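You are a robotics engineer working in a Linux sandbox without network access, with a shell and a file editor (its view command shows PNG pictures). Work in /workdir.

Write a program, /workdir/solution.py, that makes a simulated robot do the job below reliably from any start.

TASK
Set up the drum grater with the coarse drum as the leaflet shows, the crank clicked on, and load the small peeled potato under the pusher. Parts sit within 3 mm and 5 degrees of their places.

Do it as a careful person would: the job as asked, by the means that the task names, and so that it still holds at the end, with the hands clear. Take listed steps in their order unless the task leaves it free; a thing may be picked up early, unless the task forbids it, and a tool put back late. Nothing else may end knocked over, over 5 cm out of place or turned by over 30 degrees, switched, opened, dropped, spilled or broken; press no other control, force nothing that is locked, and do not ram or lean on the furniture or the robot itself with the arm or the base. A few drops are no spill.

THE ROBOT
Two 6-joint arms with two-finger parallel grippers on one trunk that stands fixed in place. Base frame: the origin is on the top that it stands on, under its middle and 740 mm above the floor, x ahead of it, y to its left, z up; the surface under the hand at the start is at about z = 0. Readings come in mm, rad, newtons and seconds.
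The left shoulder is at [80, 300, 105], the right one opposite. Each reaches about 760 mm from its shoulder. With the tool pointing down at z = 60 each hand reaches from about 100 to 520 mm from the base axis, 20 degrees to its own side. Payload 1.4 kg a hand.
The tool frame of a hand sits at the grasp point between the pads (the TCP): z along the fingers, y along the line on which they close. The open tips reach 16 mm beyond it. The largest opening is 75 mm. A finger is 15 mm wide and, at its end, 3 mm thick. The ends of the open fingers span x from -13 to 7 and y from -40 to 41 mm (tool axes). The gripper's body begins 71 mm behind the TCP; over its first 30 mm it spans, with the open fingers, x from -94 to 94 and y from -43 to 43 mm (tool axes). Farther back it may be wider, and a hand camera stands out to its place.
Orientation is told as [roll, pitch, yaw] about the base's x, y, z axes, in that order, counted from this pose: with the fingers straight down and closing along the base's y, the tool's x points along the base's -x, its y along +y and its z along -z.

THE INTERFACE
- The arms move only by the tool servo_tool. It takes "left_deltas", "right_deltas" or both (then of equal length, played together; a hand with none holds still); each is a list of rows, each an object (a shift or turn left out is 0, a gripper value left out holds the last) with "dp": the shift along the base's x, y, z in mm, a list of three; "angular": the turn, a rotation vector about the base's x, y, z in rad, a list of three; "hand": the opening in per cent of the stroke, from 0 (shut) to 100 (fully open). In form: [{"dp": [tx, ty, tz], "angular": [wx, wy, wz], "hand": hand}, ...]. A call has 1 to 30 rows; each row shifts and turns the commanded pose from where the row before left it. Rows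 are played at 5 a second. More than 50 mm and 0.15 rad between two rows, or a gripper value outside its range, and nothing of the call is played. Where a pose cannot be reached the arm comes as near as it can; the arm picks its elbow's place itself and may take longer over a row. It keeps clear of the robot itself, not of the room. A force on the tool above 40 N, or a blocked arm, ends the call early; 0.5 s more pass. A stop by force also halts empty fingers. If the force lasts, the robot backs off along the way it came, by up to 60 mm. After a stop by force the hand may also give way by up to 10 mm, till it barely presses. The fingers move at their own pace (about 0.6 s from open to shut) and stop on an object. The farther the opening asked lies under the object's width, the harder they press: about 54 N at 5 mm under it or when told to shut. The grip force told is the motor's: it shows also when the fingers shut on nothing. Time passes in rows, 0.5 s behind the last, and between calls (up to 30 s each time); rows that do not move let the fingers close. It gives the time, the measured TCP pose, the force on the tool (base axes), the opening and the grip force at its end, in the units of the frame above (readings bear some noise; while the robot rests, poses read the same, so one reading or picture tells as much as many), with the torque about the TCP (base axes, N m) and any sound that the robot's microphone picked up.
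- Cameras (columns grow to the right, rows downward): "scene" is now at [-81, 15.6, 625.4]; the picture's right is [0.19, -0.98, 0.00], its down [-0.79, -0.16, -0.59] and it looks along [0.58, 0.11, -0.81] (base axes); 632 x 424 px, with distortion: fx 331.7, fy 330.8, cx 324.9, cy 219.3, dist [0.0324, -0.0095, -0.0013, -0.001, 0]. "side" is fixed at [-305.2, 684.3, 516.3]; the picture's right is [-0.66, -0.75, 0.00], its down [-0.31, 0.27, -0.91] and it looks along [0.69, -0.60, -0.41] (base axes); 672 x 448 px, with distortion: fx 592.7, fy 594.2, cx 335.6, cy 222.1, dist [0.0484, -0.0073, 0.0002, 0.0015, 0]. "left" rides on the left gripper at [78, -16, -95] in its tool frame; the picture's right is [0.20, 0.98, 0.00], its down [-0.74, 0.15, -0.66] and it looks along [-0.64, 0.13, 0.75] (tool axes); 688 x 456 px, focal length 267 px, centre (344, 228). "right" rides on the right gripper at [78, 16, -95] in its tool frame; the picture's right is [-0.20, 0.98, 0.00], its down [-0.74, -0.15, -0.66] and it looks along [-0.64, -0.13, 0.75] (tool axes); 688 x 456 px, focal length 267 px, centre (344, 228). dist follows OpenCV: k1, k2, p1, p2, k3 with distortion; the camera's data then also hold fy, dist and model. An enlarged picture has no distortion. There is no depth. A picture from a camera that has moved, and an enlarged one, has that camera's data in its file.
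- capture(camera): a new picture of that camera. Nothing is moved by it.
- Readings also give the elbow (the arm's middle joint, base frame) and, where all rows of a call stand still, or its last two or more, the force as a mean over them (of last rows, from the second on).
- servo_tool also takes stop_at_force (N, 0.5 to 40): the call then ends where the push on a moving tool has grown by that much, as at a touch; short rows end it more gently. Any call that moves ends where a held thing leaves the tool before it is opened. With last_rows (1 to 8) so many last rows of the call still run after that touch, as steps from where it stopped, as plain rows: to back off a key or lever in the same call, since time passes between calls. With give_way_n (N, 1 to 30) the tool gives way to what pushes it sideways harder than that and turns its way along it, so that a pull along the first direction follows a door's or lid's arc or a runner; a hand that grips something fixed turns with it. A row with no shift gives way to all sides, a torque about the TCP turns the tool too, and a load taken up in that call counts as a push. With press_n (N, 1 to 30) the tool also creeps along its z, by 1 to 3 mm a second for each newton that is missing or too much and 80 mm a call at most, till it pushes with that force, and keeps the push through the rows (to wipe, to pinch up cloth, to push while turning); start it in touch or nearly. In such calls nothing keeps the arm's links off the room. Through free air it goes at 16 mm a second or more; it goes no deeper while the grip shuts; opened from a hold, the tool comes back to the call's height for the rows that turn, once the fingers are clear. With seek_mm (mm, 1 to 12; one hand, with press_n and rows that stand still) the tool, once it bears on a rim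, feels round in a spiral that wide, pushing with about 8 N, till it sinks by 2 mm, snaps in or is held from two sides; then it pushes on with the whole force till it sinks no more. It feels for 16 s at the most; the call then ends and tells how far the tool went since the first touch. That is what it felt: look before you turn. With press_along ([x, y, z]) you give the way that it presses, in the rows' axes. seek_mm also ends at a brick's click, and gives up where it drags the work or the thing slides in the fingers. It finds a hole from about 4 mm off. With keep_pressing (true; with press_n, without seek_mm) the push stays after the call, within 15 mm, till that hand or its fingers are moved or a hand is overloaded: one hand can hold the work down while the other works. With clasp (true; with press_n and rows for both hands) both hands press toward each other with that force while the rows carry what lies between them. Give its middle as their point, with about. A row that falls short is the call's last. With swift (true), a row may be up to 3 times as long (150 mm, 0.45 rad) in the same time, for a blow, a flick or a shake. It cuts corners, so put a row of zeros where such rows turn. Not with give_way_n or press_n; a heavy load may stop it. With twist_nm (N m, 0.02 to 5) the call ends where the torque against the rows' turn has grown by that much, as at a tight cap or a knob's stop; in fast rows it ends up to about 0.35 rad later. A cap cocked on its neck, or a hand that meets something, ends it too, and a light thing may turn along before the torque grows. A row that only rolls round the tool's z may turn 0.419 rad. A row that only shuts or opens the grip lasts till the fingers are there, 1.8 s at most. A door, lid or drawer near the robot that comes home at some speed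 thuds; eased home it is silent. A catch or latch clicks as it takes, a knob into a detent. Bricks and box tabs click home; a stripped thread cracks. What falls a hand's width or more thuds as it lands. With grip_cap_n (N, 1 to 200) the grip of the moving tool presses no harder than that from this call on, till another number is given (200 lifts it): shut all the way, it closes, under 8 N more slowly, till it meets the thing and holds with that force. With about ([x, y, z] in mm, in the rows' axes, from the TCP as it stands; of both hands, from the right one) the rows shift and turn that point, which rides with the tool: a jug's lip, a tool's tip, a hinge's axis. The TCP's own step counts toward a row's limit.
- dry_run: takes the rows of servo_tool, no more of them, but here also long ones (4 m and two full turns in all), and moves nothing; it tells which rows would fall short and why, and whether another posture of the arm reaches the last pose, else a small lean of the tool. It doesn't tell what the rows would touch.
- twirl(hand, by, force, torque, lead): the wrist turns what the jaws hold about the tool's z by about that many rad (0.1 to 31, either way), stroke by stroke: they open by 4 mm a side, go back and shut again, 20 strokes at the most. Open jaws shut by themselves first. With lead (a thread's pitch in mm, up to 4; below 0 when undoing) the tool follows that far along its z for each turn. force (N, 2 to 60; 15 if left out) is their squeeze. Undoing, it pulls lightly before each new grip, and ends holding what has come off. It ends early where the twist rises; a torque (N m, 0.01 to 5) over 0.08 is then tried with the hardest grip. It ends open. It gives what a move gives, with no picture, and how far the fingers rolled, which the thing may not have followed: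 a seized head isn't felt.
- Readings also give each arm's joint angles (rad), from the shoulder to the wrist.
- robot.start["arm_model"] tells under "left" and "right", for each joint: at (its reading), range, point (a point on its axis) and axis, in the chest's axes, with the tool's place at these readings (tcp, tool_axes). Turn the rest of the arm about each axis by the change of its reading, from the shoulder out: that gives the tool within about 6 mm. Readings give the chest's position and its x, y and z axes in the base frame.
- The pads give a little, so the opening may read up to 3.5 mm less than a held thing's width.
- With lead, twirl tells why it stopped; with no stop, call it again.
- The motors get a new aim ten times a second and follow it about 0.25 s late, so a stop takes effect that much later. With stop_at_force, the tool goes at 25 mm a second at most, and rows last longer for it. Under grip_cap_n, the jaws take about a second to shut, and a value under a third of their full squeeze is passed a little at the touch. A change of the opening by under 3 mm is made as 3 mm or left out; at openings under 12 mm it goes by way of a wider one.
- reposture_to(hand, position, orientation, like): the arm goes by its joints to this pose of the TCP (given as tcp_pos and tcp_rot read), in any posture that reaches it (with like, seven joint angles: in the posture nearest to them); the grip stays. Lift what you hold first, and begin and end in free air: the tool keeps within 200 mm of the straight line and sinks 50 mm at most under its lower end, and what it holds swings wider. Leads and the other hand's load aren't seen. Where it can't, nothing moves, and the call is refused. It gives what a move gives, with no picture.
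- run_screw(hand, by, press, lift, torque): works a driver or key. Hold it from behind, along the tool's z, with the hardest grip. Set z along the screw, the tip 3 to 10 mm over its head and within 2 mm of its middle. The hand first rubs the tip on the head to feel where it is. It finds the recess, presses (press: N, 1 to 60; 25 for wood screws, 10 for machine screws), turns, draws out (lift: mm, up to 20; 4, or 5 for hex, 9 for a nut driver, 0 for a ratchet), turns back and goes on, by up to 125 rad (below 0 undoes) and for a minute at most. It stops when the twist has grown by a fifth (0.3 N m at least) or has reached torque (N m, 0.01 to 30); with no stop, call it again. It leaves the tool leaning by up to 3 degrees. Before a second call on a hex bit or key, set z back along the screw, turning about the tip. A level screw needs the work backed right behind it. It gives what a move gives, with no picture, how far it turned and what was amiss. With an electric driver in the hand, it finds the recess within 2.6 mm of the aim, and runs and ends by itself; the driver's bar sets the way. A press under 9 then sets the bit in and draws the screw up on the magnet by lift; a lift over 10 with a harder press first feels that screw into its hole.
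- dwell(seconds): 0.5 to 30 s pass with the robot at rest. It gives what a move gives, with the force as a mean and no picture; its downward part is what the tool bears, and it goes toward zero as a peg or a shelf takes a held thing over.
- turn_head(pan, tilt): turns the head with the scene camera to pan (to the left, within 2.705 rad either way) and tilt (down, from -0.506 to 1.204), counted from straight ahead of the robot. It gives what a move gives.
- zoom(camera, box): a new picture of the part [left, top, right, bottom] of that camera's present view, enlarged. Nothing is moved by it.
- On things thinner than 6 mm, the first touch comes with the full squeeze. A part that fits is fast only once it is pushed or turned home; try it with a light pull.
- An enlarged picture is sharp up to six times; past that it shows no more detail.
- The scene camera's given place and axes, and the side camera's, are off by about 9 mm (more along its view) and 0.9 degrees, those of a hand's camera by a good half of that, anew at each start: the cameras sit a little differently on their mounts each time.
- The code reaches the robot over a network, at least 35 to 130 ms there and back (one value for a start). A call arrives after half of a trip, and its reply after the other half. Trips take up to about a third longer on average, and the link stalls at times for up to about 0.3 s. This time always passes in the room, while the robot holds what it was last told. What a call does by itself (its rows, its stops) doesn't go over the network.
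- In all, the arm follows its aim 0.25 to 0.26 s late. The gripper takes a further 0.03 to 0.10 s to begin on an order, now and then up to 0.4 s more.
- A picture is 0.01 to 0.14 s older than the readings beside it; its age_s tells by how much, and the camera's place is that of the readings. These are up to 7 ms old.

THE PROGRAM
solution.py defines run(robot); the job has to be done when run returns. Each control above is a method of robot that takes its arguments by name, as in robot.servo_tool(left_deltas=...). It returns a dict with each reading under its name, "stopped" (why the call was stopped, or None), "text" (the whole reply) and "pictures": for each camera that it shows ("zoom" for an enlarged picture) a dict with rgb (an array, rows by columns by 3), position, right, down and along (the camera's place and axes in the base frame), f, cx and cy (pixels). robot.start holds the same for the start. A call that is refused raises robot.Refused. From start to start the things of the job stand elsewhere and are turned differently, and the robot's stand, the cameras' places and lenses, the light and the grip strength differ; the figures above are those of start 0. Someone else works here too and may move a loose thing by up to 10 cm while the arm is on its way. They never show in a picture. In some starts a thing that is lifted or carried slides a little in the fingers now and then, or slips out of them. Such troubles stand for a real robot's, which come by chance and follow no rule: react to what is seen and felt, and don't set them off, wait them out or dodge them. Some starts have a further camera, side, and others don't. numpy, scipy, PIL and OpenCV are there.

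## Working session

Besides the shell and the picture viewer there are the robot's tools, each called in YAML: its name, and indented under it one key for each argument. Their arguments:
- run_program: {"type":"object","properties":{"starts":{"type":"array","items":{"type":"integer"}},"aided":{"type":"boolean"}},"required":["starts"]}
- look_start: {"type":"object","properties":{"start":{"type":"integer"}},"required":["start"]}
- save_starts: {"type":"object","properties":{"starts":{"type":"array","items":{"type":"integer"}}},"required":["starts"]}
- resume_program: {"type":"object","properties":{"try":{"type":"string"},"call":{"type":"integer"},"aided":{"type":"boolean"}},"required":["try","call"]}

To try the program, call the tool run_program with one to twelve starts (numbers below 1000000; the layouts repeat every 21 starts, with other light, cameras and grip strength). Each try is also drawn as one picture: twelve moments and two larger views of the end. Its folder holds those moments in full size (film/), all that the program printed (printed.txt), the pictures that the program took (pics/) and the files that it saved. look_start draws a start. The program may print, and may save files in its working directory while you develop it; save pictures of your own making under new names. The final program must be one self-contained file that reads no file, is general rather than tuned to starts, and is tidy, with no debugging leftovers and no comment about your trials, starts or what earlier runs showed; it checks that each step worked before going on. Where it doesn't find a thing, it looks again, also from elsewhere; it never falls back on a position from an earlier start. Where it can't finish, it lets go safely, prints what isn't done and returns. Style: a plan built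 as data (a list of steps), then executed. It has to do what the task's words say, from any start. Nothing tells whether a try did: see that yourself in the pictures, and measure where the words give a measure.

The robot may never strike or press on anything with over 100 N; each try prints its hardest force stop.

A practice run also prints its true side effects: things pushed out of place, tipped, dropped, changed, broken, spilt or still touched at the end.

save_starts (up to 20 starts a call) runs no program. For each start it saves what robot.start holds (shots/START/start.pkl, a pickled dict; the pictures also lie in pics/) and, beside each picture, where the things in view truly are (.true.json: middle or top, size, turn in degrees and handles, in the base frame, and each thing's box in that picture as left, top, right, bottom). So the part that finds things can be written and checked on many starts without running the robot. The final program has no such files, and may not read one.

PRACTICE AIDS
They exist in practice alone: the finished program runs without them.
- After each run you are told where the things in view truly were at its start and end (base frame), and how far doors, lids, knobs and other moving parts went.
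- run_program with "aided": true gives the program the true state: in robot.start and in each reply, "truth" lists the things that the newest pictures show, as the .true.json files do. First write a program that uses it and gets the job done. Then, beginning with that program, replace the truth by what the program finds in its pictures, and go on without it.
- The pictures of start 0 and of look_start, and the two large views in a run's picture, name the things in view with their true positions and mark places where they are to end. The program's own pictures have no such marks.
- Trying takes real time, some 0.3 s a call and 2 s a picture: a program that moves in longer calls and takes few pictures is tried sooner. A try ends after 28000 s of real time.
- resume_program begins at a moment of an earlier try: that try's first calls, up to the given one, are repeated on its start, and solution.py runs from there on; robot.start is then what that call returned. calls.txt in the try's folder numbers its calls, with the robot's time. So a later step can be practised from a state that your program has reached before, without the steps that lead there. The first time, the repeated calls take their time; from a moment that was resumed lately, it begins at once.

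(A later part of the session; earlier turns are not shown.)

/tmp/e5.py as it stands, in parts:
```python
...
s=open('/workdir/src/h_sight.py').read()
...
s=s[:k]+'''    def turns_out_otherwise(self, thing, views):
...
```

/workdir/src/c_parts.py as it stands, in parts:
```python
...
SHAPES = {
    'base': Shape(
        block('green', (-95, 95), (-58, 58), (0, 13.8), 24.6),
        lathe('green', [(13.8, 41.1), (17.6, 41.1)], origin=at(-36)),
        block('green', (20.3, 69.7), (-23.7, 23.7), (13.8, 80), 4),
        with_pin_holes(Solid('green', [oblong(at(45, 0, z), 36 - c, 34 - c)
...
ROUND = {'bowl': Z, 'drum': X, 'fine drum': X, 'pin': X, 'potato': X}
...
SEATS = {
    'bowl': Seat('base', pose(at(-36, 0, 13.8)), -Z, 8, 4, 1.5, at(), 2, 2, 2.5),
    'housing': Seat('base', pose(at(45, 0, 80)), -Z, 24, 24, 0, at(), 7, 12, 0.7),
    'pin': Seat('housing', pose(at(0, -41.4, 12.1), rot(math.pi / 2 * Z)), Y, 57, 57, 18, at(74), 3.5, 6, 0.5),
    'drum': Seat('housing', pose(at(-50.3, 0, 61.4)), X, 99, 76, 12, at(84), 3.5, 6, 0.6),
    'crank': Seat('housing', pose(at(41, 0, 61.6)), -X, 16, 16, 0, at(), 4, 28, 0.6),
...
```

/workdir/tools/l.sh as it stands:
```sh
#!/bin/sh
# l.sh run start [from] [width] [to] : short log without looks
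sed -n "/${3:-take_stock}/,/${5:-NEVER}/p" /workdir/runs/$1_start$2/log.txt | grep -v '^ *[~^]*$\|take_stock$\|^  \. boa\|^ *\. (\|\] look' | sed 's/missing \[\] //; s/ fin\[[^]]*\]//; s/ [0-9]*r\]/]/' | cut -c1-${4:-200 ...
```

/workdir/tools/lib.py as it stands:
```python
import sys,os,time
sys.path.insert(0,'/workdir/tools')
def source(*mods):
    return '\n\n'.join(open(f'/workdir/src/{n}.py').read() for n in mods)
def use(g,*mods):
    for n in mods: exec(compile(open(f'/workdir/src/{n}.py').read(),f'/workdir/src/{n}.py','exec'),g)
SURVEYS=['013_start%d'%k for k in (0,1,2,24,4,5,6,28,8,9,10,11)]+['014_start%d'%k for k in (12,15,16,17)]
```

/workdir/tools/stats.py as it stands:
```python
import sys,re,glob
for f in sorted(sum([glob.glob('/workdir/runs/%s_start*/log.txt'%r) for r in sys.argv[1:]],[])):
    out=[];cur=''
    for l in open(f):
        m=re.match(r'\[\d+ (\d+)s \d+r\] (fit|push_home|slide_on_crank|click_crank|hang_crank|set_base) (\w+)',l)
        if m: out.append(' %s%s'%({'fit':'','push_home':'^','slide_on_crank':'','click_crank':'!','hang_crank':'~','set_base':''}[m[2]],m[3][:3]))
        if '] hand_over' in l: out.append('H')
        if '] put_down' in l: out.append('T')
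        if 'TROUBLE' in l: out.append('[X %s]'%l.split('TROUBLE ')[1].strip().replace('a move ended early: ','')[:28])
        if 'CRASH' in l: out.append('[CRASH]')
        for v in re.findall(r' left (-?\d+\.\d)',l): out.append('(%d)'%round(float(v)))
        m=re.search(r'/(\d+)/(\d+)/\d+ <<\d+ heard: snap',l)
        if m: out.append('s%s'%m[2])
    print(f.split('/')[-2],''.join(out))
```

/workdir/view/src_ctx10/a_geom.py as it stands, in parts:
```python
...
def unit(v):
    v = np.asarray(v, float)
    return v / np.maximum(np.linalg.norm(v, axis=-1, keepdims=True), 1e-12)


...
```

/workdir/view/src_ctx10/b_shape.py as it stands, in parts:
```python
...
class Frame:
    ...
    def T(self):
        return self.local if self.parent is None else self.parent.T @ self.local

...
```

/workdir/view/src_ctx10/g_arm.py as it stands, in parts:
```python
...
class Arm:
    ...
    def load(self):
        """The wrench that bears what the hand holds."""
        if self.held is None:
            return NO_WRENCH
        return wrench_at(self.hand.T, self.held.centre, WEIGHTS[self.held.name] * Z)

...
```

```bash
cd /workdir/tools; python stats.py 033; ./l.sh 033 41 'slide_on_crank' 220 | head -120
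```

```text
033_start41  bas[X the base is not where it was] bas[X the base is not where it was] bas bow[X stopped in row 21 (left hand] bow(3) hou(-2) pinH(29)(-1) ^pin dru(55)(0) ^dru cra[X stopped in row 11 (right han] cra[X the crank is not where it wa] cra[X stopped in row 10 (right han] cra[X no hand gets at the crank] cra[X the crank is not where it wa] cra[X the crank is not to be seen] cra[X the crank is not to be seen] cra[X the crank is not to be seen] cra[X the crank is not to be seen]
033_start55  bas bow(1) hou(-2) pinH(0) ^pin dru(0) ^dru cra(-5)s17 pot(-2) pus[X stopped in row 18 (right han] pus[X stopped in row 11 (right han] pus[X the pusher is not where it w] pus[X the fingers did not close on] pus[X the pusher is turned otherwi] pus[X the fingers did not close on] pus[X the fingers did not close on] pus[X the fingers did not close on] pus[X the fingers did not close on]
033_start56  bas bow(0) hou(-2) pin(-1) ^pin dru(0) ^dru cra(-6)s15 ~cra pot[X the potato is not where it w] pot[X the potato is not where it w] pot(-3) pus(21)(-1)
033_start58  bow[X stopped in row 17 (left hand] hou(-2) pinH(0) ^pin dru(-1) ^dru cra(-8)s17 ~cra pot[X the potato is not where it w] pot(-1) pusT(-2)
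033_start59  bow(0) hou(-2) pinH[X the pin lies askew in the fi]T pin(0) ^pin dru(56)(59)(57)(0) ^dru cra[X stopped in row 9 (right hand] cra(-7)s15 pot(0) pus(19)(-2)
[738 946s] slide_on_crank crank
  . [3.4 3.4 4.7 4.7]
  [738 946s] pick right crank grip([ 44.   0. -52.] w21 back48)
    . opening 20.4 <<757 stopped in row 11 (right hand): the held thing left the tool; the commanded pose is now the measured one>>
    [757 976s] TROUBLE a move ended early: stopped in row 11 (right hand): the held thing left the tool; the commanded pose is now the measured one
  [757 976s] withdraw right
    . opening 0.0
  [773 987s] survey 86 bas[311,-143,52] hou<0.3 0.3> dru<-0.1 0.7> pus[379,-484,47] pot[168,160,22] pin<1.4 2.5> bow<0.0 1.2> cra[259,-464,21]
[773 987s] slide_on_crank crank
  . [3.2 3.3 4.7 4.7]
  [773 987s] pick right crank grip([ 44.   0. -52.] w21 back48)
    [778 1001s] TROUBLE the crank is not where it was
  [794 1012s] survey 88 bas[311,-143,52] hou<0.2 0.4> dru<-0.1 0.6> pus[379,-484,47] pot[168,160,22] pin<1.4 2.6> bow<0.0 1.2> cra[302,-376,21]
[794 1012s] slide_on_crank crank
  . [4.2 5.6 5.5 5.5]
  [794 1012s] pick right crank grip([ 44.   0. -52.] w21 back48)
    . opening 20.4
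  . seat 5.5
  [821 1046s] bear_on drum 
  [842 1077s] push left drum 2
    . 10.7~0.0/0/7 5.8~2.3/0/9 5.6~2.3/0/9
  [845 1081s] insert right left
    . <<846 heard: thud | stopped in row 10 (right hand): the held thing left the tool; the commanded pose is now the measured one>>
    [846 1084s] TROUBLE a move ended early: stopped in row 10 (right hand): the held thing left the tool; the commanded pose is now the measured one
  [846 1084s] withdraw right
    . opening 0.0
  [869 1115s] survey 96 missing ['crank'] bas[311,-143,52] hou<0.4 0.4> dru<-0.1 0.5> pus[379,-484,47] pot[168,160,22] pin<1.3 2.6> bow<0.0 1.2>
  [883 1128s] survey 97 missing ['crank'] bas[311,-143,52] hou<0.3 0.5> dru<-0.2 0.9> pus[379,-484,47] pot[168,160,22] pin<1.3 2.8> bow<0.0 1.2>
    . news 52.2 of 76
    [894 1152s] seek 98 left missing ['crank']
    . news 29.7 of 75
    [904 1174s] seek 99 right missing []
[907 1188s] slide_on_crank crank
  . [inf inf inf inf] [inf inf inf inf] [inf inf inf inf]
  [907 1188s] TROUBLE no hand gets at the crank
  [917 1188s] survey 100 missing ['crank'] bas[311,-143,52] hou<0.2 0.4> dru<-0.1 0.8> pus[379,-484,47] pot[168,160,22] pin<1.3 2.7> bow<0.0 1.3>
  [931 1214s] survey 101 missing ['crank'] bas[311,-143,52] hou<0.3 0.4> dru<-0.1 0.9> pus[379,-484,47] pot[168,160,22] pin<1.3 2.7> bow<0.0 1.2>
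    . news 15.5 of 64
    [942 1233s] seek 102 right missing ['crank']
    . news 9.8 of 71
    [952 1257s] seek 103 left missing []
[954 1269s] slide_on_crank crank
  . [inf inf inf inf] [inf inf inf inf] [inf inf inf inf]
  [954 1269s] pick right crank grip([ 52.   0. -52.] w21 back48)
    [960 1283s] TROUBLE the crank is not where it was
  [976 1295s] survey 105 missing ['crank'] bas[311,-143,52] hou<0.4 0.4> dru<-0.1 0.6> pus[379,-484,47] pot[168,160,22] pin<1.3 2.5> bow<0.0 1.3>
  [990 1308s] survey 106 missing ['crank'] bas[311,-143,52] hou<0.4 0.4> dru<-0.1 1.0> pus[379,-484,47] pot[168,160,22] pin<1.3 2.6> bow<0.0 1.2>
    . news 8.3 of 72
    [1001 1328s] seek 107 left missing ['crank']
    . news 4.7 of 84
    [1009 1341s] seek 108 right missing ['crank']
    . news 4.7 of 75
    [1017 1357s] seek 109 right missing ['crank']
    . news 4.0 of 85
    [1026 1372s] seek 110 right missing ['crank']
[1028 1381s] slide_on_crank crank
  [1028 1381s] TROUBLE the crank is not to be seen
  [1038 1381s] survey 111 missing ['crank'] bas[311,-143,52] hou<0.3 0.4> dru<-0.0 0.8> pus[379,-484,47] pot[168,160,22] pin<1.3 2.5> bow<0.0 1.3>
  [1052 1394s] survey 112 missing ['crank'] bas[311,-143,52] hou<0.3 0.3> dru<-0.1 0.9> pus[379,-484,47] pot[168,160,22] pin<1.3 2.6> bow<0.0 1.2>
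    . news 2.6 of 72
    [1063 1419s] seek 113 left missing ['crank']
    . news 2.3 of 77
    [1072 1434s] seek 114 left missing ['crank']
    . news 1.5 of 69
    [1081 1451s] seek 115 right missing ['crank']
    . news 1.5 of 71
    [1089 1467s] seek 116 right missing ['crank']
[1090 1475s] slide_on_crank crank
  [1090 1475s] TROUBLE the crank is not to be seen
  [1100 1475s] survey 117 missing ['crank'] bas[311,-143,52] hou<0.3 0.4> dru<-0.1 0.7> pus[379,-484,47] pot[168,160,22] pin<1.3 2.5> bow<0.0 1.3>
  [1114 1492s] survey 118 missing ['crank'] bas[311,-143,52] hou<0.4 0.4> dru<-0.1 1.0> pus[379,-484,47] pot[168,160,22] pin<1.3 2.6> bow<0.0 1.2>
    . news 1.7 of 70
    [1125 1514s] seek 119 right missing ['crank']
    . news 1.2 of 83
    [1134 1529s] seek 120 right missing ['crank']
    . news 1.4 of 71
    [1143 1546s] seek 121 left missing ['crank']
    . news 1.2 of 73
    [1152 1568s] seek 122 left missing ['crank']
[1155 1582s] slide_on_crank crank
  [1155 1582s] TROUBLE the crank is not to be seen
  [1165 1582s] survey 123 missing ['crank'] bas[311,-143,52] hou<0.3 0.4> dru<-0.0 0.9> pus[379,-484,47] pot[168,160,22] pin<1.3 2.6> bow<0.0 1.3>
  [1179 1596s] survey 124 missing ['crank'] bas[311,-143,52] hou<0.3 0.4> dru<-0.0 1.0> pus[379,-484,47] pot[168,160,22] pin<1.3 2.7> bow<0.0 1.2>
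    . news 0.9 of 81
    [1190 1616s] seek 125 right missing ['crank']
    . news 0.9 of 76
    [1199 1634s] seek 126 left missing ['crank']
    . news 1.1 of 63
    [1208 1647s] seek 127 right missing ['crank']
    . news 0.7 of 85
    [1217 1666s] seek 128 left missing ['crank']
[1219 1674s] slide_on_crank crank
  [1219 1674s] TROUBLE the crank is not to be seen
  [1231 1676s] survey 129 missing ['crank'] bas[311,-143,52] hou<0.2 0.4> dru<-0.0 0.9> pus[379,-484,47] pot[168,160,22] pin<1.3 2.5> bow<0.0 1.2>
  [1245 1688s] survey 130 missing ['crank'] bas[311,-143,52] hou<0.2 0.4> dru<-0.1 0.9> pus[379,-484,47] pot[168,160,22] pin<1.3 2.6> bow<0.0 1.2>
    . news 0.8 of 81
    [1256 1710s] seek 131 right missing ['crank']
    . news 0.7 of 76
    [1265 1729s] seek 132 right missing ['crank']
    . news 0.7 of 65
    [1274 1747s] seek 133 right missing ['crank']
    . news 0.5 of 82
    [1283 1765s] seek 134 left missing ['crank']
[1285 1773s] end MB 632 cpu 367
```

```bash
cd /workdir/tools; sed -n '/fit pusher/,$p' ../runs/033_start55/log.txt | grep -v '^  \. boa' | sed 's/missing \[\] //; s/ fin\[[^]]*\]//; s/ [0-9]*r\]/]/; s/bas\[.*pot<[^>]*>//' | cut -c1-200 | head -130
```

```text
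[793 1047s] fit pusher
  . [1.8 1.8 4.7 4.7]
  [793 1047s] pick right pusher grip([ 0.  0. 69.] w29 back48)
    . alike 72:6
    [798 1065s] look 90 s:boa78,pus66 r:boa37,pus69 | pus 2.8/1.4
    . (1.0) (0.8) (0.8) alike 58:4
    [803 1070s] look 91 s:boa78,pus64 r:boa32,pus67 | pus 1.7/0.9
    . (1.1) (0.8) alike 80:9
    [807 1073s] look 92 s:boa77,pus67 r:boa31,pus68 | pus 1.4/0.9
    . opening 28.2 alike 106:8
    [811 1078s] look 93 s:boa77,pus73 r:boa32,pus69 | pus 1.9/1.0
  . seat 4.7
  [811 1078s] insert right
    . <<812 heard: thud | stopped in row 18 (right hand): the held thing left the tool; the commanded pose is now the measured one>>
    [812 1084s] TROUBLE a move ended early: stopped in row 18 (right hand): the held thing left the tool; the commanded pose is now the measured one
[812 1084s] take_stock
  [812 1084s] withdraw right
    . opening 0.0
  [827 1098s] survey 94  pus[426,-254,36]
[827 1098s] fit pusher
  . [2.3 2.5 4.4 4.4]
  [827 1098s] pick right pusher grip([ 0.  0. 69.] w29 back69)
    . alike 71:5
    [832 1115s] look 95 s:boa57,pus63,cra85 r:pus47 | pus 1.5/1.6
    . (2.3 F1) (0.7) (1.1) (0.9) (1.0) (0.9) (1.1) alike 60:6
    [841 1123s] look 96 s:boa56,pus62,cra87 r:pus46 | pus 1.0/0.5
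    . (3.6 F0) (1.4) (1.0) (1.0) (0.8) (0.9) (0.8) alike 64:21
    [850 1132s] look 97 s:boa57,pus51,cra82 r:pus47 | pus 1.8/0.3
    . (2.4 F2) (1.1) (0.9) (0.9) (0.9) (0.9) (0.9) alike 82:6
    [858 1138s] look 98 s:boa56,pus59,cra85 r:pus53 | pus 0.8/0.4
    . opening 28.1 alike 75:5
    [862 1143s] look 99 s:boa59,pus57,cra87 r:boa71,pus46 | pus 0.5/0.9
  . seat 4.4
  [862 1143s] insert right
    . <<863 heard: thud | stopped in row 11 (right hand): the held thing left the tool; the commanded pose is now the measured one>>
    [863 1148s] TROUBLE a move ended early: stopped in row 11 (right hand): the held thing left the tool; the commanded pose is now the measured one
[863 1148s] take_stock
  [863 1148s] withdraw right
    . opening 0.0
  [878 1160s] survey 100 missing ['pusher'] 
  [892 1172s] survey 101 missing ['pusher'] 
  [896 1184s] look_about
    . news 51.6 of 74 alike 37:40
    [904 1196s] seek 102 right missing []
[906 1209s] fit pusher
  . [ 1.6  1.6 11.7  inf]
  [906 1209s] pick right pusher grip([ 0.  0. 26.] w49 back64)
    [911 1221s] look 103 s:boa58,pus38,cra76 r:boa51,pus2 | pus 20.5/19.2
    [911 1221s] TROUBLE the pusher is not where it was
[911 1221s] take_stock
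  [926 1234s] survey 104 missing ['pusher'] 
  [940 1246s] survey 105 missing ['pusher'] 
  [944 1257s] look_about
    . news 26.4 of 82 alike 15:31
    [952 1272s] seek 106 right missing []
[955 1291s] fit pusher
  . [ 7.1  7.1 11.4  inf]
  [955 1291s] pick right pusher grip([ 0.  0. 26.] w45 back67)
    . alike 17:27
    [961 1302s] look 107 s:boa51,pus9,cra72 r:pus35 | pus 7.4/5.1
    . (1.8) (2.3 F1) (2.0 F1) (0.7) (0.6) (1.0) (0.7) alike 67:25
    [969 1310s] look 108 r:pus45 | pus 10.2/8.8
    . (3.4 F2) (1.9) (1.8) (1.8) (0.6) alike 48:59
    [976 1317s] look 109 s:boa62,cra72 r:pus38 | pus 16.1/3.6
    . (4.1 F3) (1.8) (1.4) (1.2) (0.6) (0.6) (0.7) alike 83:86
    [985 1325s] look 110 s:boa64,cra75 r:pus38 | pus 17.7/5.0
    . opening 57.3
    [986 1328s] TROUBLE the fingers did not close on the pusher
[986 1328s] take_stock
  [1002 1343s] survey 111 missing ['pusher'] 
  [1016 1356s] survey 112 missing ['pusher'] 
  [1020 1368s] look_about
    . news 12.2 of 64 alike 51:45
    [1028 1378s] seek 113 right missing []
[1030 1391s] fit pusher
  . [4.6 4.6 7.  7. ]
  [1030 1391s] pick right pusher grip([ 0.  0. 69.] w29 back62)
    . alike 25:67
    [1036 1404s] look 114 s:boa54,pus47,cra79 r:boa32,pus60 | pus 4.1/80.3
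    [1036 1404s] TROUBLE the pusher is turned otherwise than it seemed
[1036 1404s] take_stock
  [1051 1418s] survey 115  pus[495,-220,36]
[1051 1418s] fit pusher
  . [12.2 12.2 12.5  inf]
  [1051 1418s] pick right pusher grip([ 0.  0. 26.] w49 back62)
    . alike 4:0
    [1056 1432s] look 116 r:pus63 | pus 1.8/1.5
    . (0.9) (1.6) (1.5) (0.6) (0.7) (0.6) (0.6) alike 0:0
    [1064 1438s] look 117 r:pus62 | pus 1.1/0.7
    . (1.8) (1.8) (1.1) (0.9) (0.6) (0.6) alike 4:1
    [1071 1446s] look 118 r:pus45 | pus 1.1/0.4
    . opening 55.6
    [1072 1448s] TROUBLE the fingers did not close on the pusher
[1072 1448s] take_stock
  [1088 1463s] survey 119  pus[495,-220,36]
[1088 1463s] fit pusher
  . [17.3 17.3 12.5  inf]
  [1088 1463s] pick right pusher grip([ 0.  0. 26.] w49 back62)
    . alike 1:0
    [1093 1487s] look 120 r:pus62 | pus 1.8/0.3
    . (3.1 F2) (0.9) alike 0:0
    [1096 1490s] look 121 r:pus62 | pus 1.3/0.3
    . (5.9 F1) (2.0 F1) (0.9) (0.7) (0.8) (0.7) (0.8) alike 25:4
    [1104 1498s] look 122 r:pus47 | pus 0.8/0.7
    . opening 55.6
    [1105 1500s] TROUBLE the fingers did not close on the pusher
[1105 1500s] take_stock
  [1121 1515s] survey 123  pus[495,-220,36]
[1121 1515s] fit pusher
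  . [22.3 22.3 12.5  inf]
  [1121 1515s] pick right pusher grip([ 0.  0. 26.] w49 back62)
    . alike 21:2
    [1126 1542s] look 124 r:pus63 | pus 1.5/0.2
    . (1.7) (0.7) (0.6) (0.6) alike 0:0
    [1131 1546s] look 125 r:pus62 | pus 0.8/0.3
    . (2.6 F2) (1.1) (1.1) (0.5) alike 6:1
    [1136 1551s] look 126 r:pus44 | pus 1.0/0.7
    . opening 55.6
    [1137 1553s] TROUBLE the fingers did not close on the pusher
[1137 1553s] take_stock
  [1153 1569s] survey 127  pus[495,-220,36]
[1153 1569s] fit pusher
  . [27.3 27.3 12.5  inf]
  [1153 1569s] pick right pusher grip([ 0.  0. 26.] w49 back62)
    . alike 1:0
    [1157 1595s] look 128 r:boa40,pus63 | pus 1.0/0.4
    . (2.9 F1) (1.6) (1.5) (1.4) (0.7) (0.6) alike 0:0
    [1164 1601s] look 129 r:boa44,pus61 | pus 0.3/0.2
    . (0.6) (1.2) (2.5 F1) (2.4 F1) (0.8) (0.5) alike 16:2
    [1171 1608s] look 130 r:pus44 | pus 0.9/0.4
```

```bash
cd /workdir/tools; ls ../runs/033_start41 | grep 'v0\(9[6-9]\)\|v10[0-9]' | tr '\n' ' '; python mont.py /workdir/view/m.jpg 2 0.5 ../runs/033_start41/v096_survey.jpg ../runs/033_start41/v099_seek.jpg ../runs/033_start41/v103_seek.jpg ../runs/033_start41/v104_right.jpg; python mont.py /workdir/view/m2.jpg 3 0.7 ../runs/033_start55/v116_right.jpg ../runs/033_start55/v117_right.jpg ../runs/033_start55/v118_right.jpg ../runs/033_start55/v103_right.jpg ../runs/033_start55/v114_right.jpg ../runs/033_start55/v114_scene.jpg; cat mont.py
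```

```text
v096_survey.jpg v097_survey.jpg v098_seek.jpg v099_seek.jpg v100_survey.jpg v101_survey.jpg v102_seek.jpg v103_seek.jpg v104_right.jpg v104_scene.jpg v105_survey.jpg v106_survey.jpg v107_seek.jpg v108_seek.jpg v109_seek.jpg import sys, cv2, numpy as np
def mont(files, out, cols=3, scale=1.0, labels=None):
    ims=[cv2.imread(f) if isinstance(f,str) else f for f in files]
    h=max(i.shape[0] for i in ims); w=max(i.shape[1] for i in ims)
    rows=(len(ims)+cols-1)//cols
    M=np.zeros((rows*h,cols*w,3),np.uint8)
    for k,i in enumerate(ims):
        r,c=divmod(k,cols); i=i.copy()
        lab = labels[k] if labels else (files[k][-28:] if isinstance(files[k],str) else str(k))
        cv2.putText(i,lab,(4,16),cv2.FONT_HERSHEY_SIMPLEX,0.5,(0,255,255),1,cv2.LINE_AA)
        M[r*h:r*h+i.shape[0],c*w:c*w+i.shape[1]]=i
    if scale!=1: M=cv2.resize(M,None,fx=scale,fy=scale,interpolation=cv2.INTER_AREA if scale<1 else cv2.INTER_CUBIC)
    cv2.imwrite(out,M)
if __name__=='__main__':
    mont(sys.argv[4:],sys.argv[1],int(sys.argv[2]),float(sys.argv[3]))
```

View /workdir/view/m.jpg

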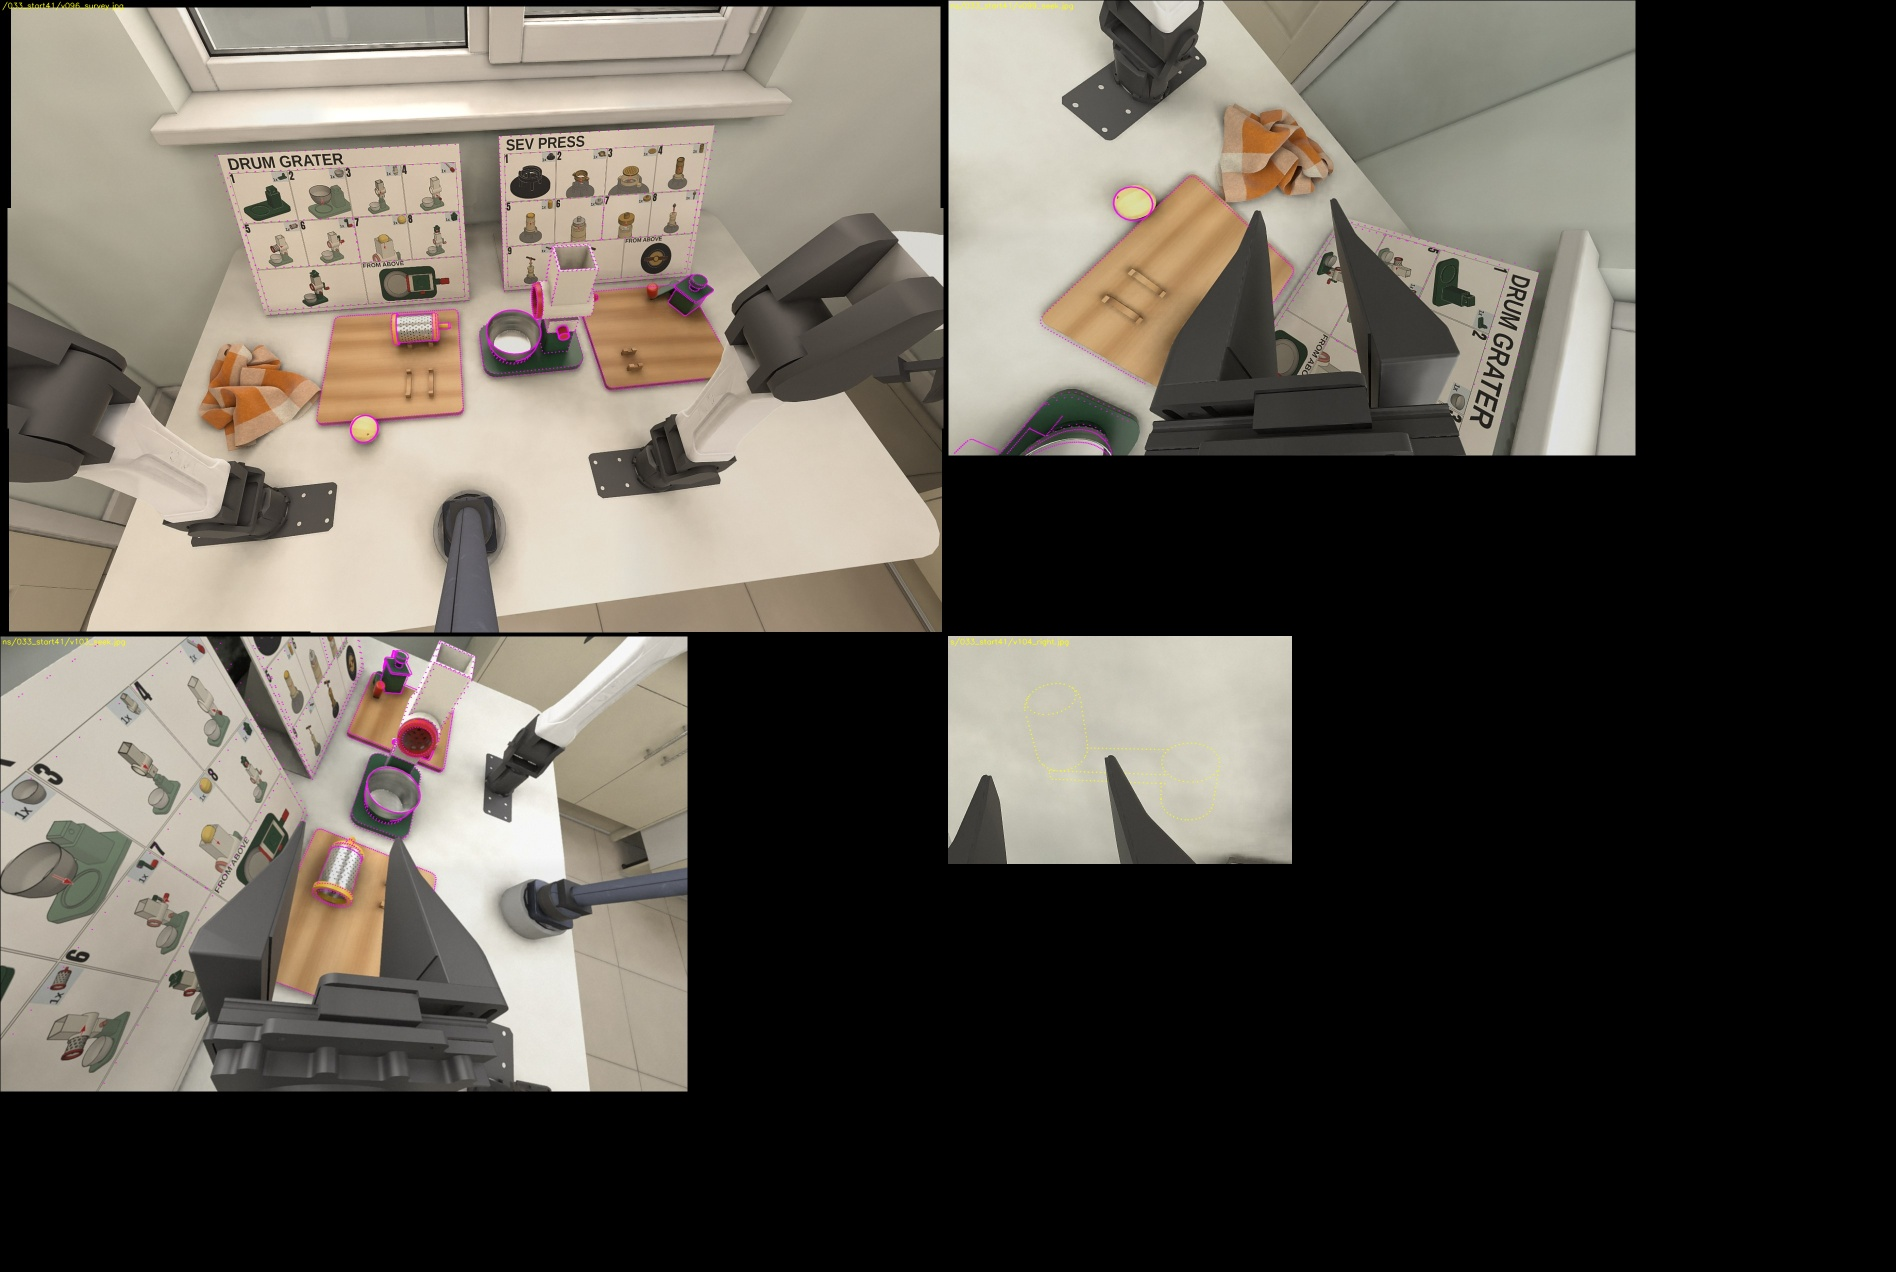

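View /workdir/view/m2.jpg

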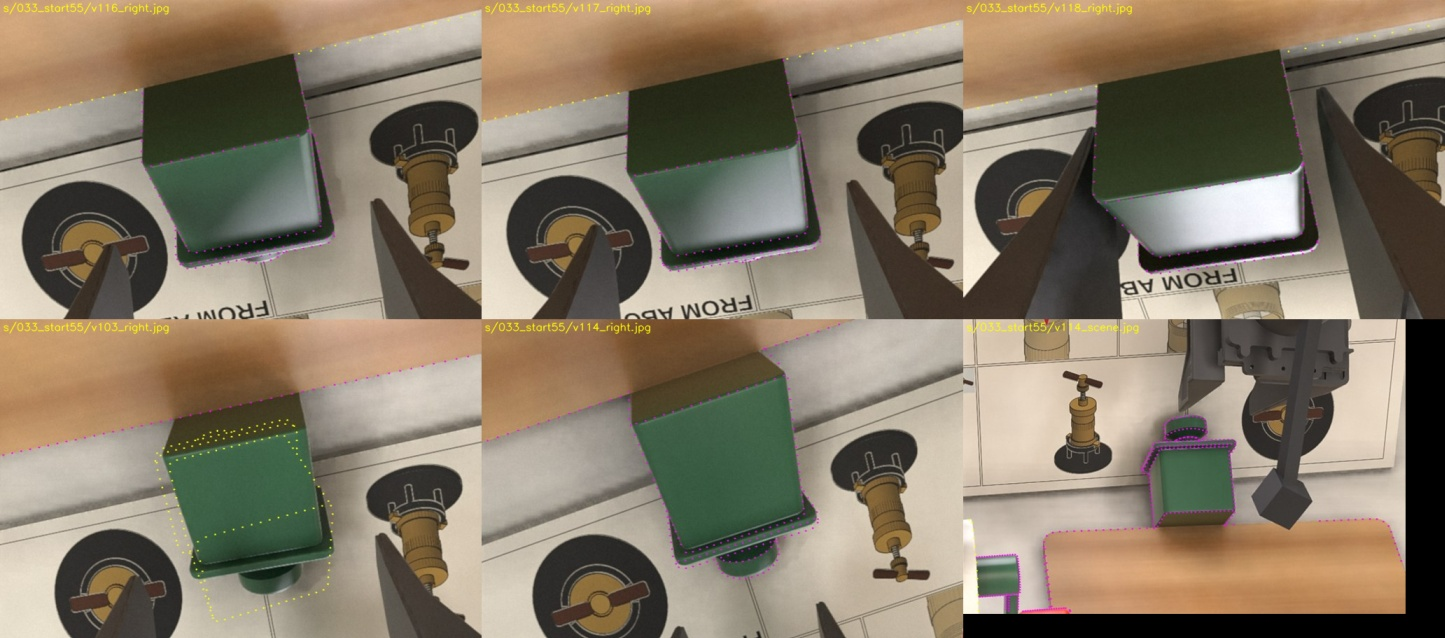

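```bash
cd /workdir/tools; python stats.py 028 029 030 033 | sed 's/stopped in row/row/g' | cut -c1-330; cat > t34.py <<'E'
from t8 import *
from scipy.spatial import ConvexHull
COM={'crank':None}
for name in SEATS:
    sh=SHAPES[name]
    if name in('bowl','potato'): continue
    vols=np.array([ConvexHull(s.corners).volume for s in sh.solids]); com=(vols[:,None]*np.array([s.corners.mean(0) for s in sh.solids])).sum(0)/vols.sum()
    hull=ConvexHull(sh.corners); rng=np.random.default_rng(0); out=[]
    for _ in range(400):
        u=unit(rng.normal(size=3)); h=lambda u:(com@u-(sh.corners@u).min())
        step=0.08
        while step>0.002:
            c=unit(u+step*rng.normal(size=(40,3))); hs=c@com-(sh.corners@c.T).min(0)
            if hs.min()<h(u): u=c[hs.argmin()]
            else: step*=0.6
        if name in ROUND: u=np.array([u[0],0,np.hypot(u[1],u[2])])
        out.append(u)
    cl=[]
    for u in out:
        for c in cl:
            if c[0]@u>0.985: c[1]+=1; break
        else: cl.append([u,1])
    print(name,np.round(com),[(np.round(u,2).tolist(),n) for u,n in sorted(cl,key=lambda c:-c[1])])
E
OMP_NUM_THREADS=1 python t34.py
```

```text
028_start1  bas bow(0) hou(-4) pinH(-2) ^pin[X right hand out of reach, app] ^pin dru(0) ^dru cra(-8)s17 ~cra pot(-2) ~cra ~cra pus(0)
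028_start2  bas bow(0) hou(-2) pin[X right hand out of reach, app] pinT(-1) ^pin dru(0) ^dru cra(-3)s10 ~cra pot(-1) pus(-1)
028_start4  bas bow(0) houT(-1) pinH(0) ^pin dru(56)(0) ^dru cra(-4)s14 ~cra pot(0) ~cra pot[X the potato is not to be seen] pot[X the potato is not to be seen] pot[X the potato is not to be seen] pot[X the potato is not to be seen] pot[X the potato is not to be seen]
028_start8  bow(0) houH(-2) pinH(36)(37)(36)(36)(-2) ^pin dru(0) ^dru cra[X the crank is not where it wa] cra(-9)s15 pot(0) pus(18)(-2)
029_start47  bow(0) houH(-2) pinH(-2) ^pin dru(0) ^dru cra[X row 8 (right hand] cra[X the crank is not where it wa] craT(-7)s10 ~cra pot(-2) pus[X the pusher is not where it w] pus[X the pusher is not where it w] pus[X the pusher is not where it w] pus[X the pusher is not where it w] pus[X the pusher is not where it w] pus[X the
029_start52  bas bow(0) hou(-1) pinH(0) ^pin dru(-1) ^dru cra(-6)s15 ~cra pot(0) pus(0)
029_start54  bow(0) houH(-3) pinH(0) ^pin dru(-1) ^dru cra(-7)s16 ~cra pot(0) pus[X the pusher is not where it w] pusT(20)(20)[X the pusher does not go in] pus(-3)
029_start6  bow(0) houH(-2) pinH(0) ^pin dru(-1) ^dru cra(-4)s10 ~cra pot(0) pus(-2)
029_start60  bas bow(0) houH(-3) pinH(35)(-1) ^pin dru(0) ^dru cra(-6)s15 ~cra pot(-1) pus(-1)
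030_start45  bow(0) hou(-3) pinH(0) ^pin dru(0) ^dru cra[X the crank is not where it wa] cra[X row 5 (right hand] cra[X the crank is not to be seen] cra[X the crank is not to be seen] craT[X row 10 (right han] cra[X no hand can bring the crank ]
030_start49  bow(0) houH(-3) pinH(27)(35)(34)(0) ^pin dru(-1) ^dru cra(-7)s14 ~cra pot(-1) pus(21)(0)
030_start51  bas[X the base is not where it was] bow(0) hou(-2) pin(2) ^pin dru(-2) ^dru cra(-4)s12 ~cra pot[X the potato is not where it w] pot(-2) pus[X row 9 (right hand] pus(-2)
030_start53  bas bow(0) hou[X row 9 (right hand] hou(-2) pin(-2) ^pin dru(0) ^dru cra(-3)s10 ~cra pot(-2) pus(0)
030_start57  bas bow(0) hou[X the housing lies otherwise t] houH(-1) pinH(0) ^pin[X the pin is not where it was] ^pin dru(0) ^dru cra(-4)s12 pot(0) pus(0)
033_start41  bas[X the base is not where it was] bas[X the base is not where it was] bas bow[X row 21 (left hand] bow(3) hou(-2) pinH(29)(-1) ^pin dru(55)(0) ^dru cra[X row 11 (right han] cra[X the crank is not where it wa] cra[X row 10 (right han] cra[X no hand gets at the crank] cra[X the crank is not where it wa] cra[X the cr
033_start55  bas bow(1) hou(-2) pinH(0) ^pin dru(0) ^dru cra(-5)s17 pot(-2) pus[X row 18 (right han] pus[X row 11 (right han] pus[X the pusher is not where it w] pus[X the fingers did not close on] pus[X the pusher is turned otherwi] pus[X the fingers did not close on] pus[X the fingers did not close on] pus[X the fingers did no
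033_start56  bas bow(0) hou(-2) pin(-1) ^pin dru(0) ^dru cra(-6)s15 ~cra pot[X the potato is not where it w] pot[X the potato is not where it w] pot(-3) pus(21)(-1)
033_start58  bow[X row 17 (left hand] hou(-2) pinH(0) ^pin dru(-1) ^dru cra(-8)s17 ~cra pot[X the potato is not where it w] pot(-1) pusT(-2)
033_start59  bow(0) hou(-2) pinH[X the pin lies askew in the fi]T pin(0) ^pin dru(56)(59)(57)(0) ^dru cra[X row 9 (right hand] cra(-7)s15 pot(0) pus(19)(-2)
housing [-0. -0. 78.] [([-0.0, 1.0, -0.05], 114), ([0.0, -1.0, -0.05], 103), ([-1.0, 0.0, -0.0], 88), ([1.0, -0.0, -0.0], 72), ([0.0, 0.0, -1.0], 12), ([-0.0, -0.0, 1.0], 11)]
pin [24. -0. -0.] [([-0.1, 0.0, 1.0], 389), ([1.0, 0.0, 0.0], 11)]
drum [42. -0.  0.] [([-0.04, 0.0, 1.0], 363), ([1.0, 0.0, 0.0], 37)]
crank [ 28.  -0. -29.] [([0.0, -1.0, 0.0], 156), ([-0.0, 1.0, 0.0], 155), ([0.93, -0.0, 0.36], 47), ([-0.86, -0.03, -0.51], 25), ([-0.84, 0.2, -0.5], 8), ([-0.8, -0.37, -0.47], 8), ([-0.79, 0.39, -0.47], 1)]
pusher [-0. -0. 29.] [([1.0, 0.0, 0.09], 93), ([-0.0, 1.0, 0.09], 93), ([0.0, -1.0, 0.09], 75), ([-1.0, -0.0, 0.09], 72), ([0.0, 0.0, 1.0], 57), ([-0.0, -0.0, -1.0], 10)]
```

```bash
cd /workdir/tools; python - <<'E'
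import cv2,pickle,numpy as np
r='/workdir/runs/033_start41/'
a=cv2.imread(r+'v096_survey.jpg')[500:680,1230:1470]; b=cv2.imread(r+'v103_seek.jpg')[10:190,660:900]
cv2.imwrite('/workdir/view/m.jpg',cv2.resize(np.hstack([a,b]),None,fx=2.5,fy=2.5,interpolation=cv2.INTER_CUBIC))
for k in (99,103):
    st=pickle.load(open(r+'state%03d.pkl'%k,'rb'))
    print(k,[(n,np.round(T[:3,3])) for n,T,p in st['things'] if n in('crank','leaflet')])
E
grep -n -B1 -A12 'set_base' ../runs/033_start41/log.txt | grep -v '^.*\. boa' | cut -c1-170 | head -50; grep -B3 'potato is not where' ../runs/033_start5[68]/log.txt | cut -c1-200
```

```text
99 [('leaflet', array([445., 175.,  -0.])), ('leaflet', array([ 462., -323.,   -0.])), ('crank', array([274., -78.,  12.]))]
103 [('leaflet', array([445., 175.,  -0.])), ('leaflet', array([ 462., -323.,   -0.])), ('crank', array([ 416., -570.,   11.]))]
3-  [25 13s 79r] survey 1 missing [] bas[322,-148,52] fin[354,61,38] hou[390,-317,88] bow[353,190,34] dru[248,64,38] pus[379,-484,47] pot[168,160,22] cra[265,-447,21] pin
4:[25 13s 80r] set_base base
5-  [31 55s 114r] look 2 s:boa48,boa93,bas65 r:boa88,boa63,bas65 | bas 17.8/4.1
6-  [33 55s 117r] look 3 s:boa47,boa94,bas66 r:boa86,boa75,bas64 | bas 0.3/0.1
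7-  . (1.5) (1.5) (0.5)
8-  [38 59s 121r] look 4 s:boa48,boa93,bas66 r:boa87,boa83,bas63 | bas 1.0/0.2
9-  . (1.5) (1.8) (1.4) (0.5)
10-  [44 66s 131r] look 5 s:boa58,boa81,bas60 r:boa84,boa81,bas-45 | bas 4.8/1.2
11-  [44 66s 131r] TROUBLE the base is not where it was
12-[44 66s 131r] take_stock
14-  [60 83s 158r] survey 6 missing [] bas[322,-148,52] fin[354,61,38] hou[390,-317,88] bow[353,190,34] dru[248,64,38] pus[379,-484,47] pot[168,160,22] cra[265,-447,21] p
15:[60 83s 159r] set_base base
16-  [66 101s 177r] look 7 s:boa54,boa91,bas57 l:boa64,bas13 | bas 2.3/2.2
17-  [66 101s 177r] TROUBLE the base is not where it was
18-[66 101s 177r] take_stock
20-  [82 118s 204r] survey 8 missing [] bas[322,-148,52] fin[354,61,38] hou[390,-317,88] bow[353,190,34] dru[248,64,38] pus[379,-484,47] pot[168,160,22] cra[265,-447,21] 
21:[82 118s 204r] set_base base
22-  [88 133s 219r] look 9 s:boa43,boa94,bas66 r:boa86,boa82,bas62 | bas 3.2/0.4
23-  . (3.2 F2) (2.2 F1) (1.1) (0.9) (0.9) (0.9) (0.7)
24-  [97 139s 227r] look 10 s:boa53,boa94,bas66 r:boa87,boa83,bas64 | bas 0.7/0.2
25-  . (1.7) (1.7) (0.7) (0.7) (0.5)
26-  [104 146s 236r] look 11 s:boa25,boa92,bas55 r:boa84,boa74,bas52 | bas 1.0/0.8
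27-  . opening 48.0 [-4.  3.  0.][ -0.   0. -27.] [-7.  5.  0.][ -1.   1. -61.] [-6. -1.  4.][ -2.   1. 239.] [-3. -3.  1.][ -2.   0. 366.] [ 0. -3.  1.][ -1.   0. 450.] 
28-  [119 169s 279r] let_go right
29-  [125 176s 290r] look 12 s:boa52,boa78,bas65 r:boa86,bas71 | bas 3.4/0.7
30-[128 190s 302r] take_stock
32-  [138 190s 312r] survey 13 missing [] bas[310,-143,52] fin[354,61,38] hou[390,-317,88] bow[353,190,34] dru[248,64,38] pus[379,-484,47] pot[168,160,22] cra[265,-447,21
33-[138 190s 312r] fit bowl
../runs/033_start56/log.txt-  . [2.2 2.3 2.8 2.8]
../runs/033_start56/log.txt-  [848 1143s 1674r] pick left potato grip([0. 0. 0.] w42 back49)
../runs/033_start56/log.txt-    [854 1161s 1688r] look 89 s:boa83,pot28 l:boa53,pot30 | pot 1.3/0.2
../runs/033_start56/log.txt:    [854 1161s 1688r] TROUBLE the potato is not where it was
--
../runs/033_start56/log.txt-    [942 1316s 1849r] look 98 s:boa81,pot33 l:pot33 | pot 0.9/0.1
../runs/033_start56/log.txt-    . (2.4 F1) (2.1 F1) (1.2) (0.8) (0.8) (0.8) (0.6)
../runs/033_start56/log.txt-    [951 1324s 1857r] look 99 s:boa85,pot56 l:pot28 | pot 0.5/0.0
../runs/033_start56/log.txt:    [951 1324s 1857r] TROUBLE the potato is not where it was
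--
../runs/033_start58/log.txt-  . [2.1 2.1 3.1 3.1]
../runs/033_start58/log.txt-  [667 836s 1359r] pick right potato grip([0. 0. 0.] w42 back49)
../runs/033_start58/log.txt-    [672 861s 1377r] look 78 r:boa30,pot30 | pot 0.0/0.0
../runs/033_start58/log.txt:    [672 861s 1377r] TROUBLE the potato is not where it was
```

View /workdir/view/m.jpg

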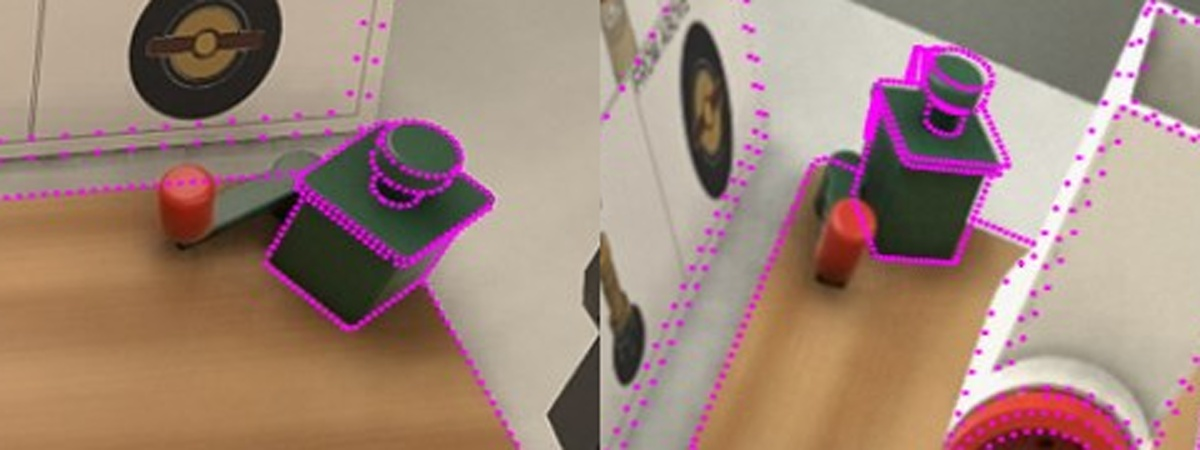

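```bash
cd /workdir/tools; R=../runs/033_start; python mont.py /workdir/view/m.jpg 3 0.62 ${R}56/v089_left.jpg ${R}56/v089_scene.jpg ${R}56/v099_left.jpg ${R}58/v078_right.jpg ${R}41/v005_right.jpg ${R}41/v007_left.jpg; cat rl.py; grep -h '\] look.*pot[0-9-]' ../runs/03[03]*/log.txt ../runs/029*/log.txt | grep -o '[lrs]:[^ ]*pot[0-9-]*' | sed 's/:.*pot/ /' | awk '{c[$1" "int($2/10)*10]++} END{for(k in c) print k,c[k]}' | sort | tr '\n' ';'
```

```text
# replay looks: python tools/rl.py RUN_startN n1,n2 | all   (V=1 draws view/a.png)
from lib import *
import pickle,glob
use(globals(),'a_geom','b_shape','c_parts','d_view','e_fit')
from mont import mont
def load_look(run,n):
    D=pickle.load(open('/workdir/runs/%s/look%03d.pkl'%(run,n),'rb')); F=[]
    for name,local,sl,par,sh in D['frames']:
        shape=None if sh is None else Balls(*sh[1:]) if sh[0]=='balls' else hand_shape(*sh[1:]) if sh[0]=='hand' else SHAPES[sh[1]]
        f=Frame(name,local,shape); f.slack=sl; F.append(f)
    for f,d in zip(F,D['frames']): f.parent=None if d[3] is None else F[d[3]]
    views=[View(F[c],dict(rgb=cv2.imdecode(j,1),f=f,cx=m[0],cy=m[1]),w) for c,f,m,w,j in D['views']]
    g=lambda k:[F[i] for i in D[k]]
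    free=[{F[i]:S for i,S in c.items()} for c in D['free']] if isinstance(D['free'][0],dict) else [{f:f.slack for f in g('free')}]
    return free,g('scenery'),views,g('things'),g('around')
def overlay(view,things,scenery,fit):
    im=view.rgb[...,::-1].copy()
    for t in things:
        for p in Trace(view,t,scenery,400).pixels: cv2.circle(im,tuple(np.rint(p*16).astype(int).tolist()),12,(255,0,255) if fit is None or (view,t) in fit.pairs else (0,255,255),-1,cv2.LINE_AA,4)
    return im
if __name__=='__main__':
    run=sys.argv[1]; ims=[]; lab=[]
    ns=[int(f[-7:-4]) for f in sorted(glob.glob('/workdir/runs/%s/look*.pkl'%run))] if sys.argv[2]=='all' else map(int,sys.argv[2].split(','))
    for n in ns:
        a=free,scenery,views,things,around=load_look(run,n); t0=time.time(); before=[inv(views[-1].camera.T)@t.T for t in things]
        fit=match(*a)[0]
        print(n,*[v.camera.name[0]+':'+','.join('%s%d'%(t.name[:3],100*s) for (w,t),s in fit.support.items() if w is v) for v in views],'| u2 %.0f'%(fit.u@fit.u),
          *['%s %.1f/%.1f'%(t.name[:3],np.linalg.norm(apply(B,t.shape.centre)-apply(inv(views[-1].camera.T)@t.T,t.shape.centre)),gap(B,inv(views[-1].camera.T)@t.T)[1]/DEG) for t,B in zip(things,before)],'%.1fs'%(time.time()-t0))
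        if os.environ.get('V'):
            for v in views: ims.append(overlay(v,things+around,scenery,fit)); lab.append('%d %s'%(n,v.camera.name))
    if ims: mont(ims,'/workdir/view/a.png',2 if len(ims)<5 else 3,1 if len(ims)<5 else 0.75,lab)
l 20 2;l 30 11;l 40 8;l 50 3;l 60 14;r 30 3;r 40 9;r 50 25;r 60 25;r 70 3;r 80 3;s 20 7;s 30 3;s 40 9;s 50 8;s 60 12;s 70 5;s 80 15;s 90 5;
```

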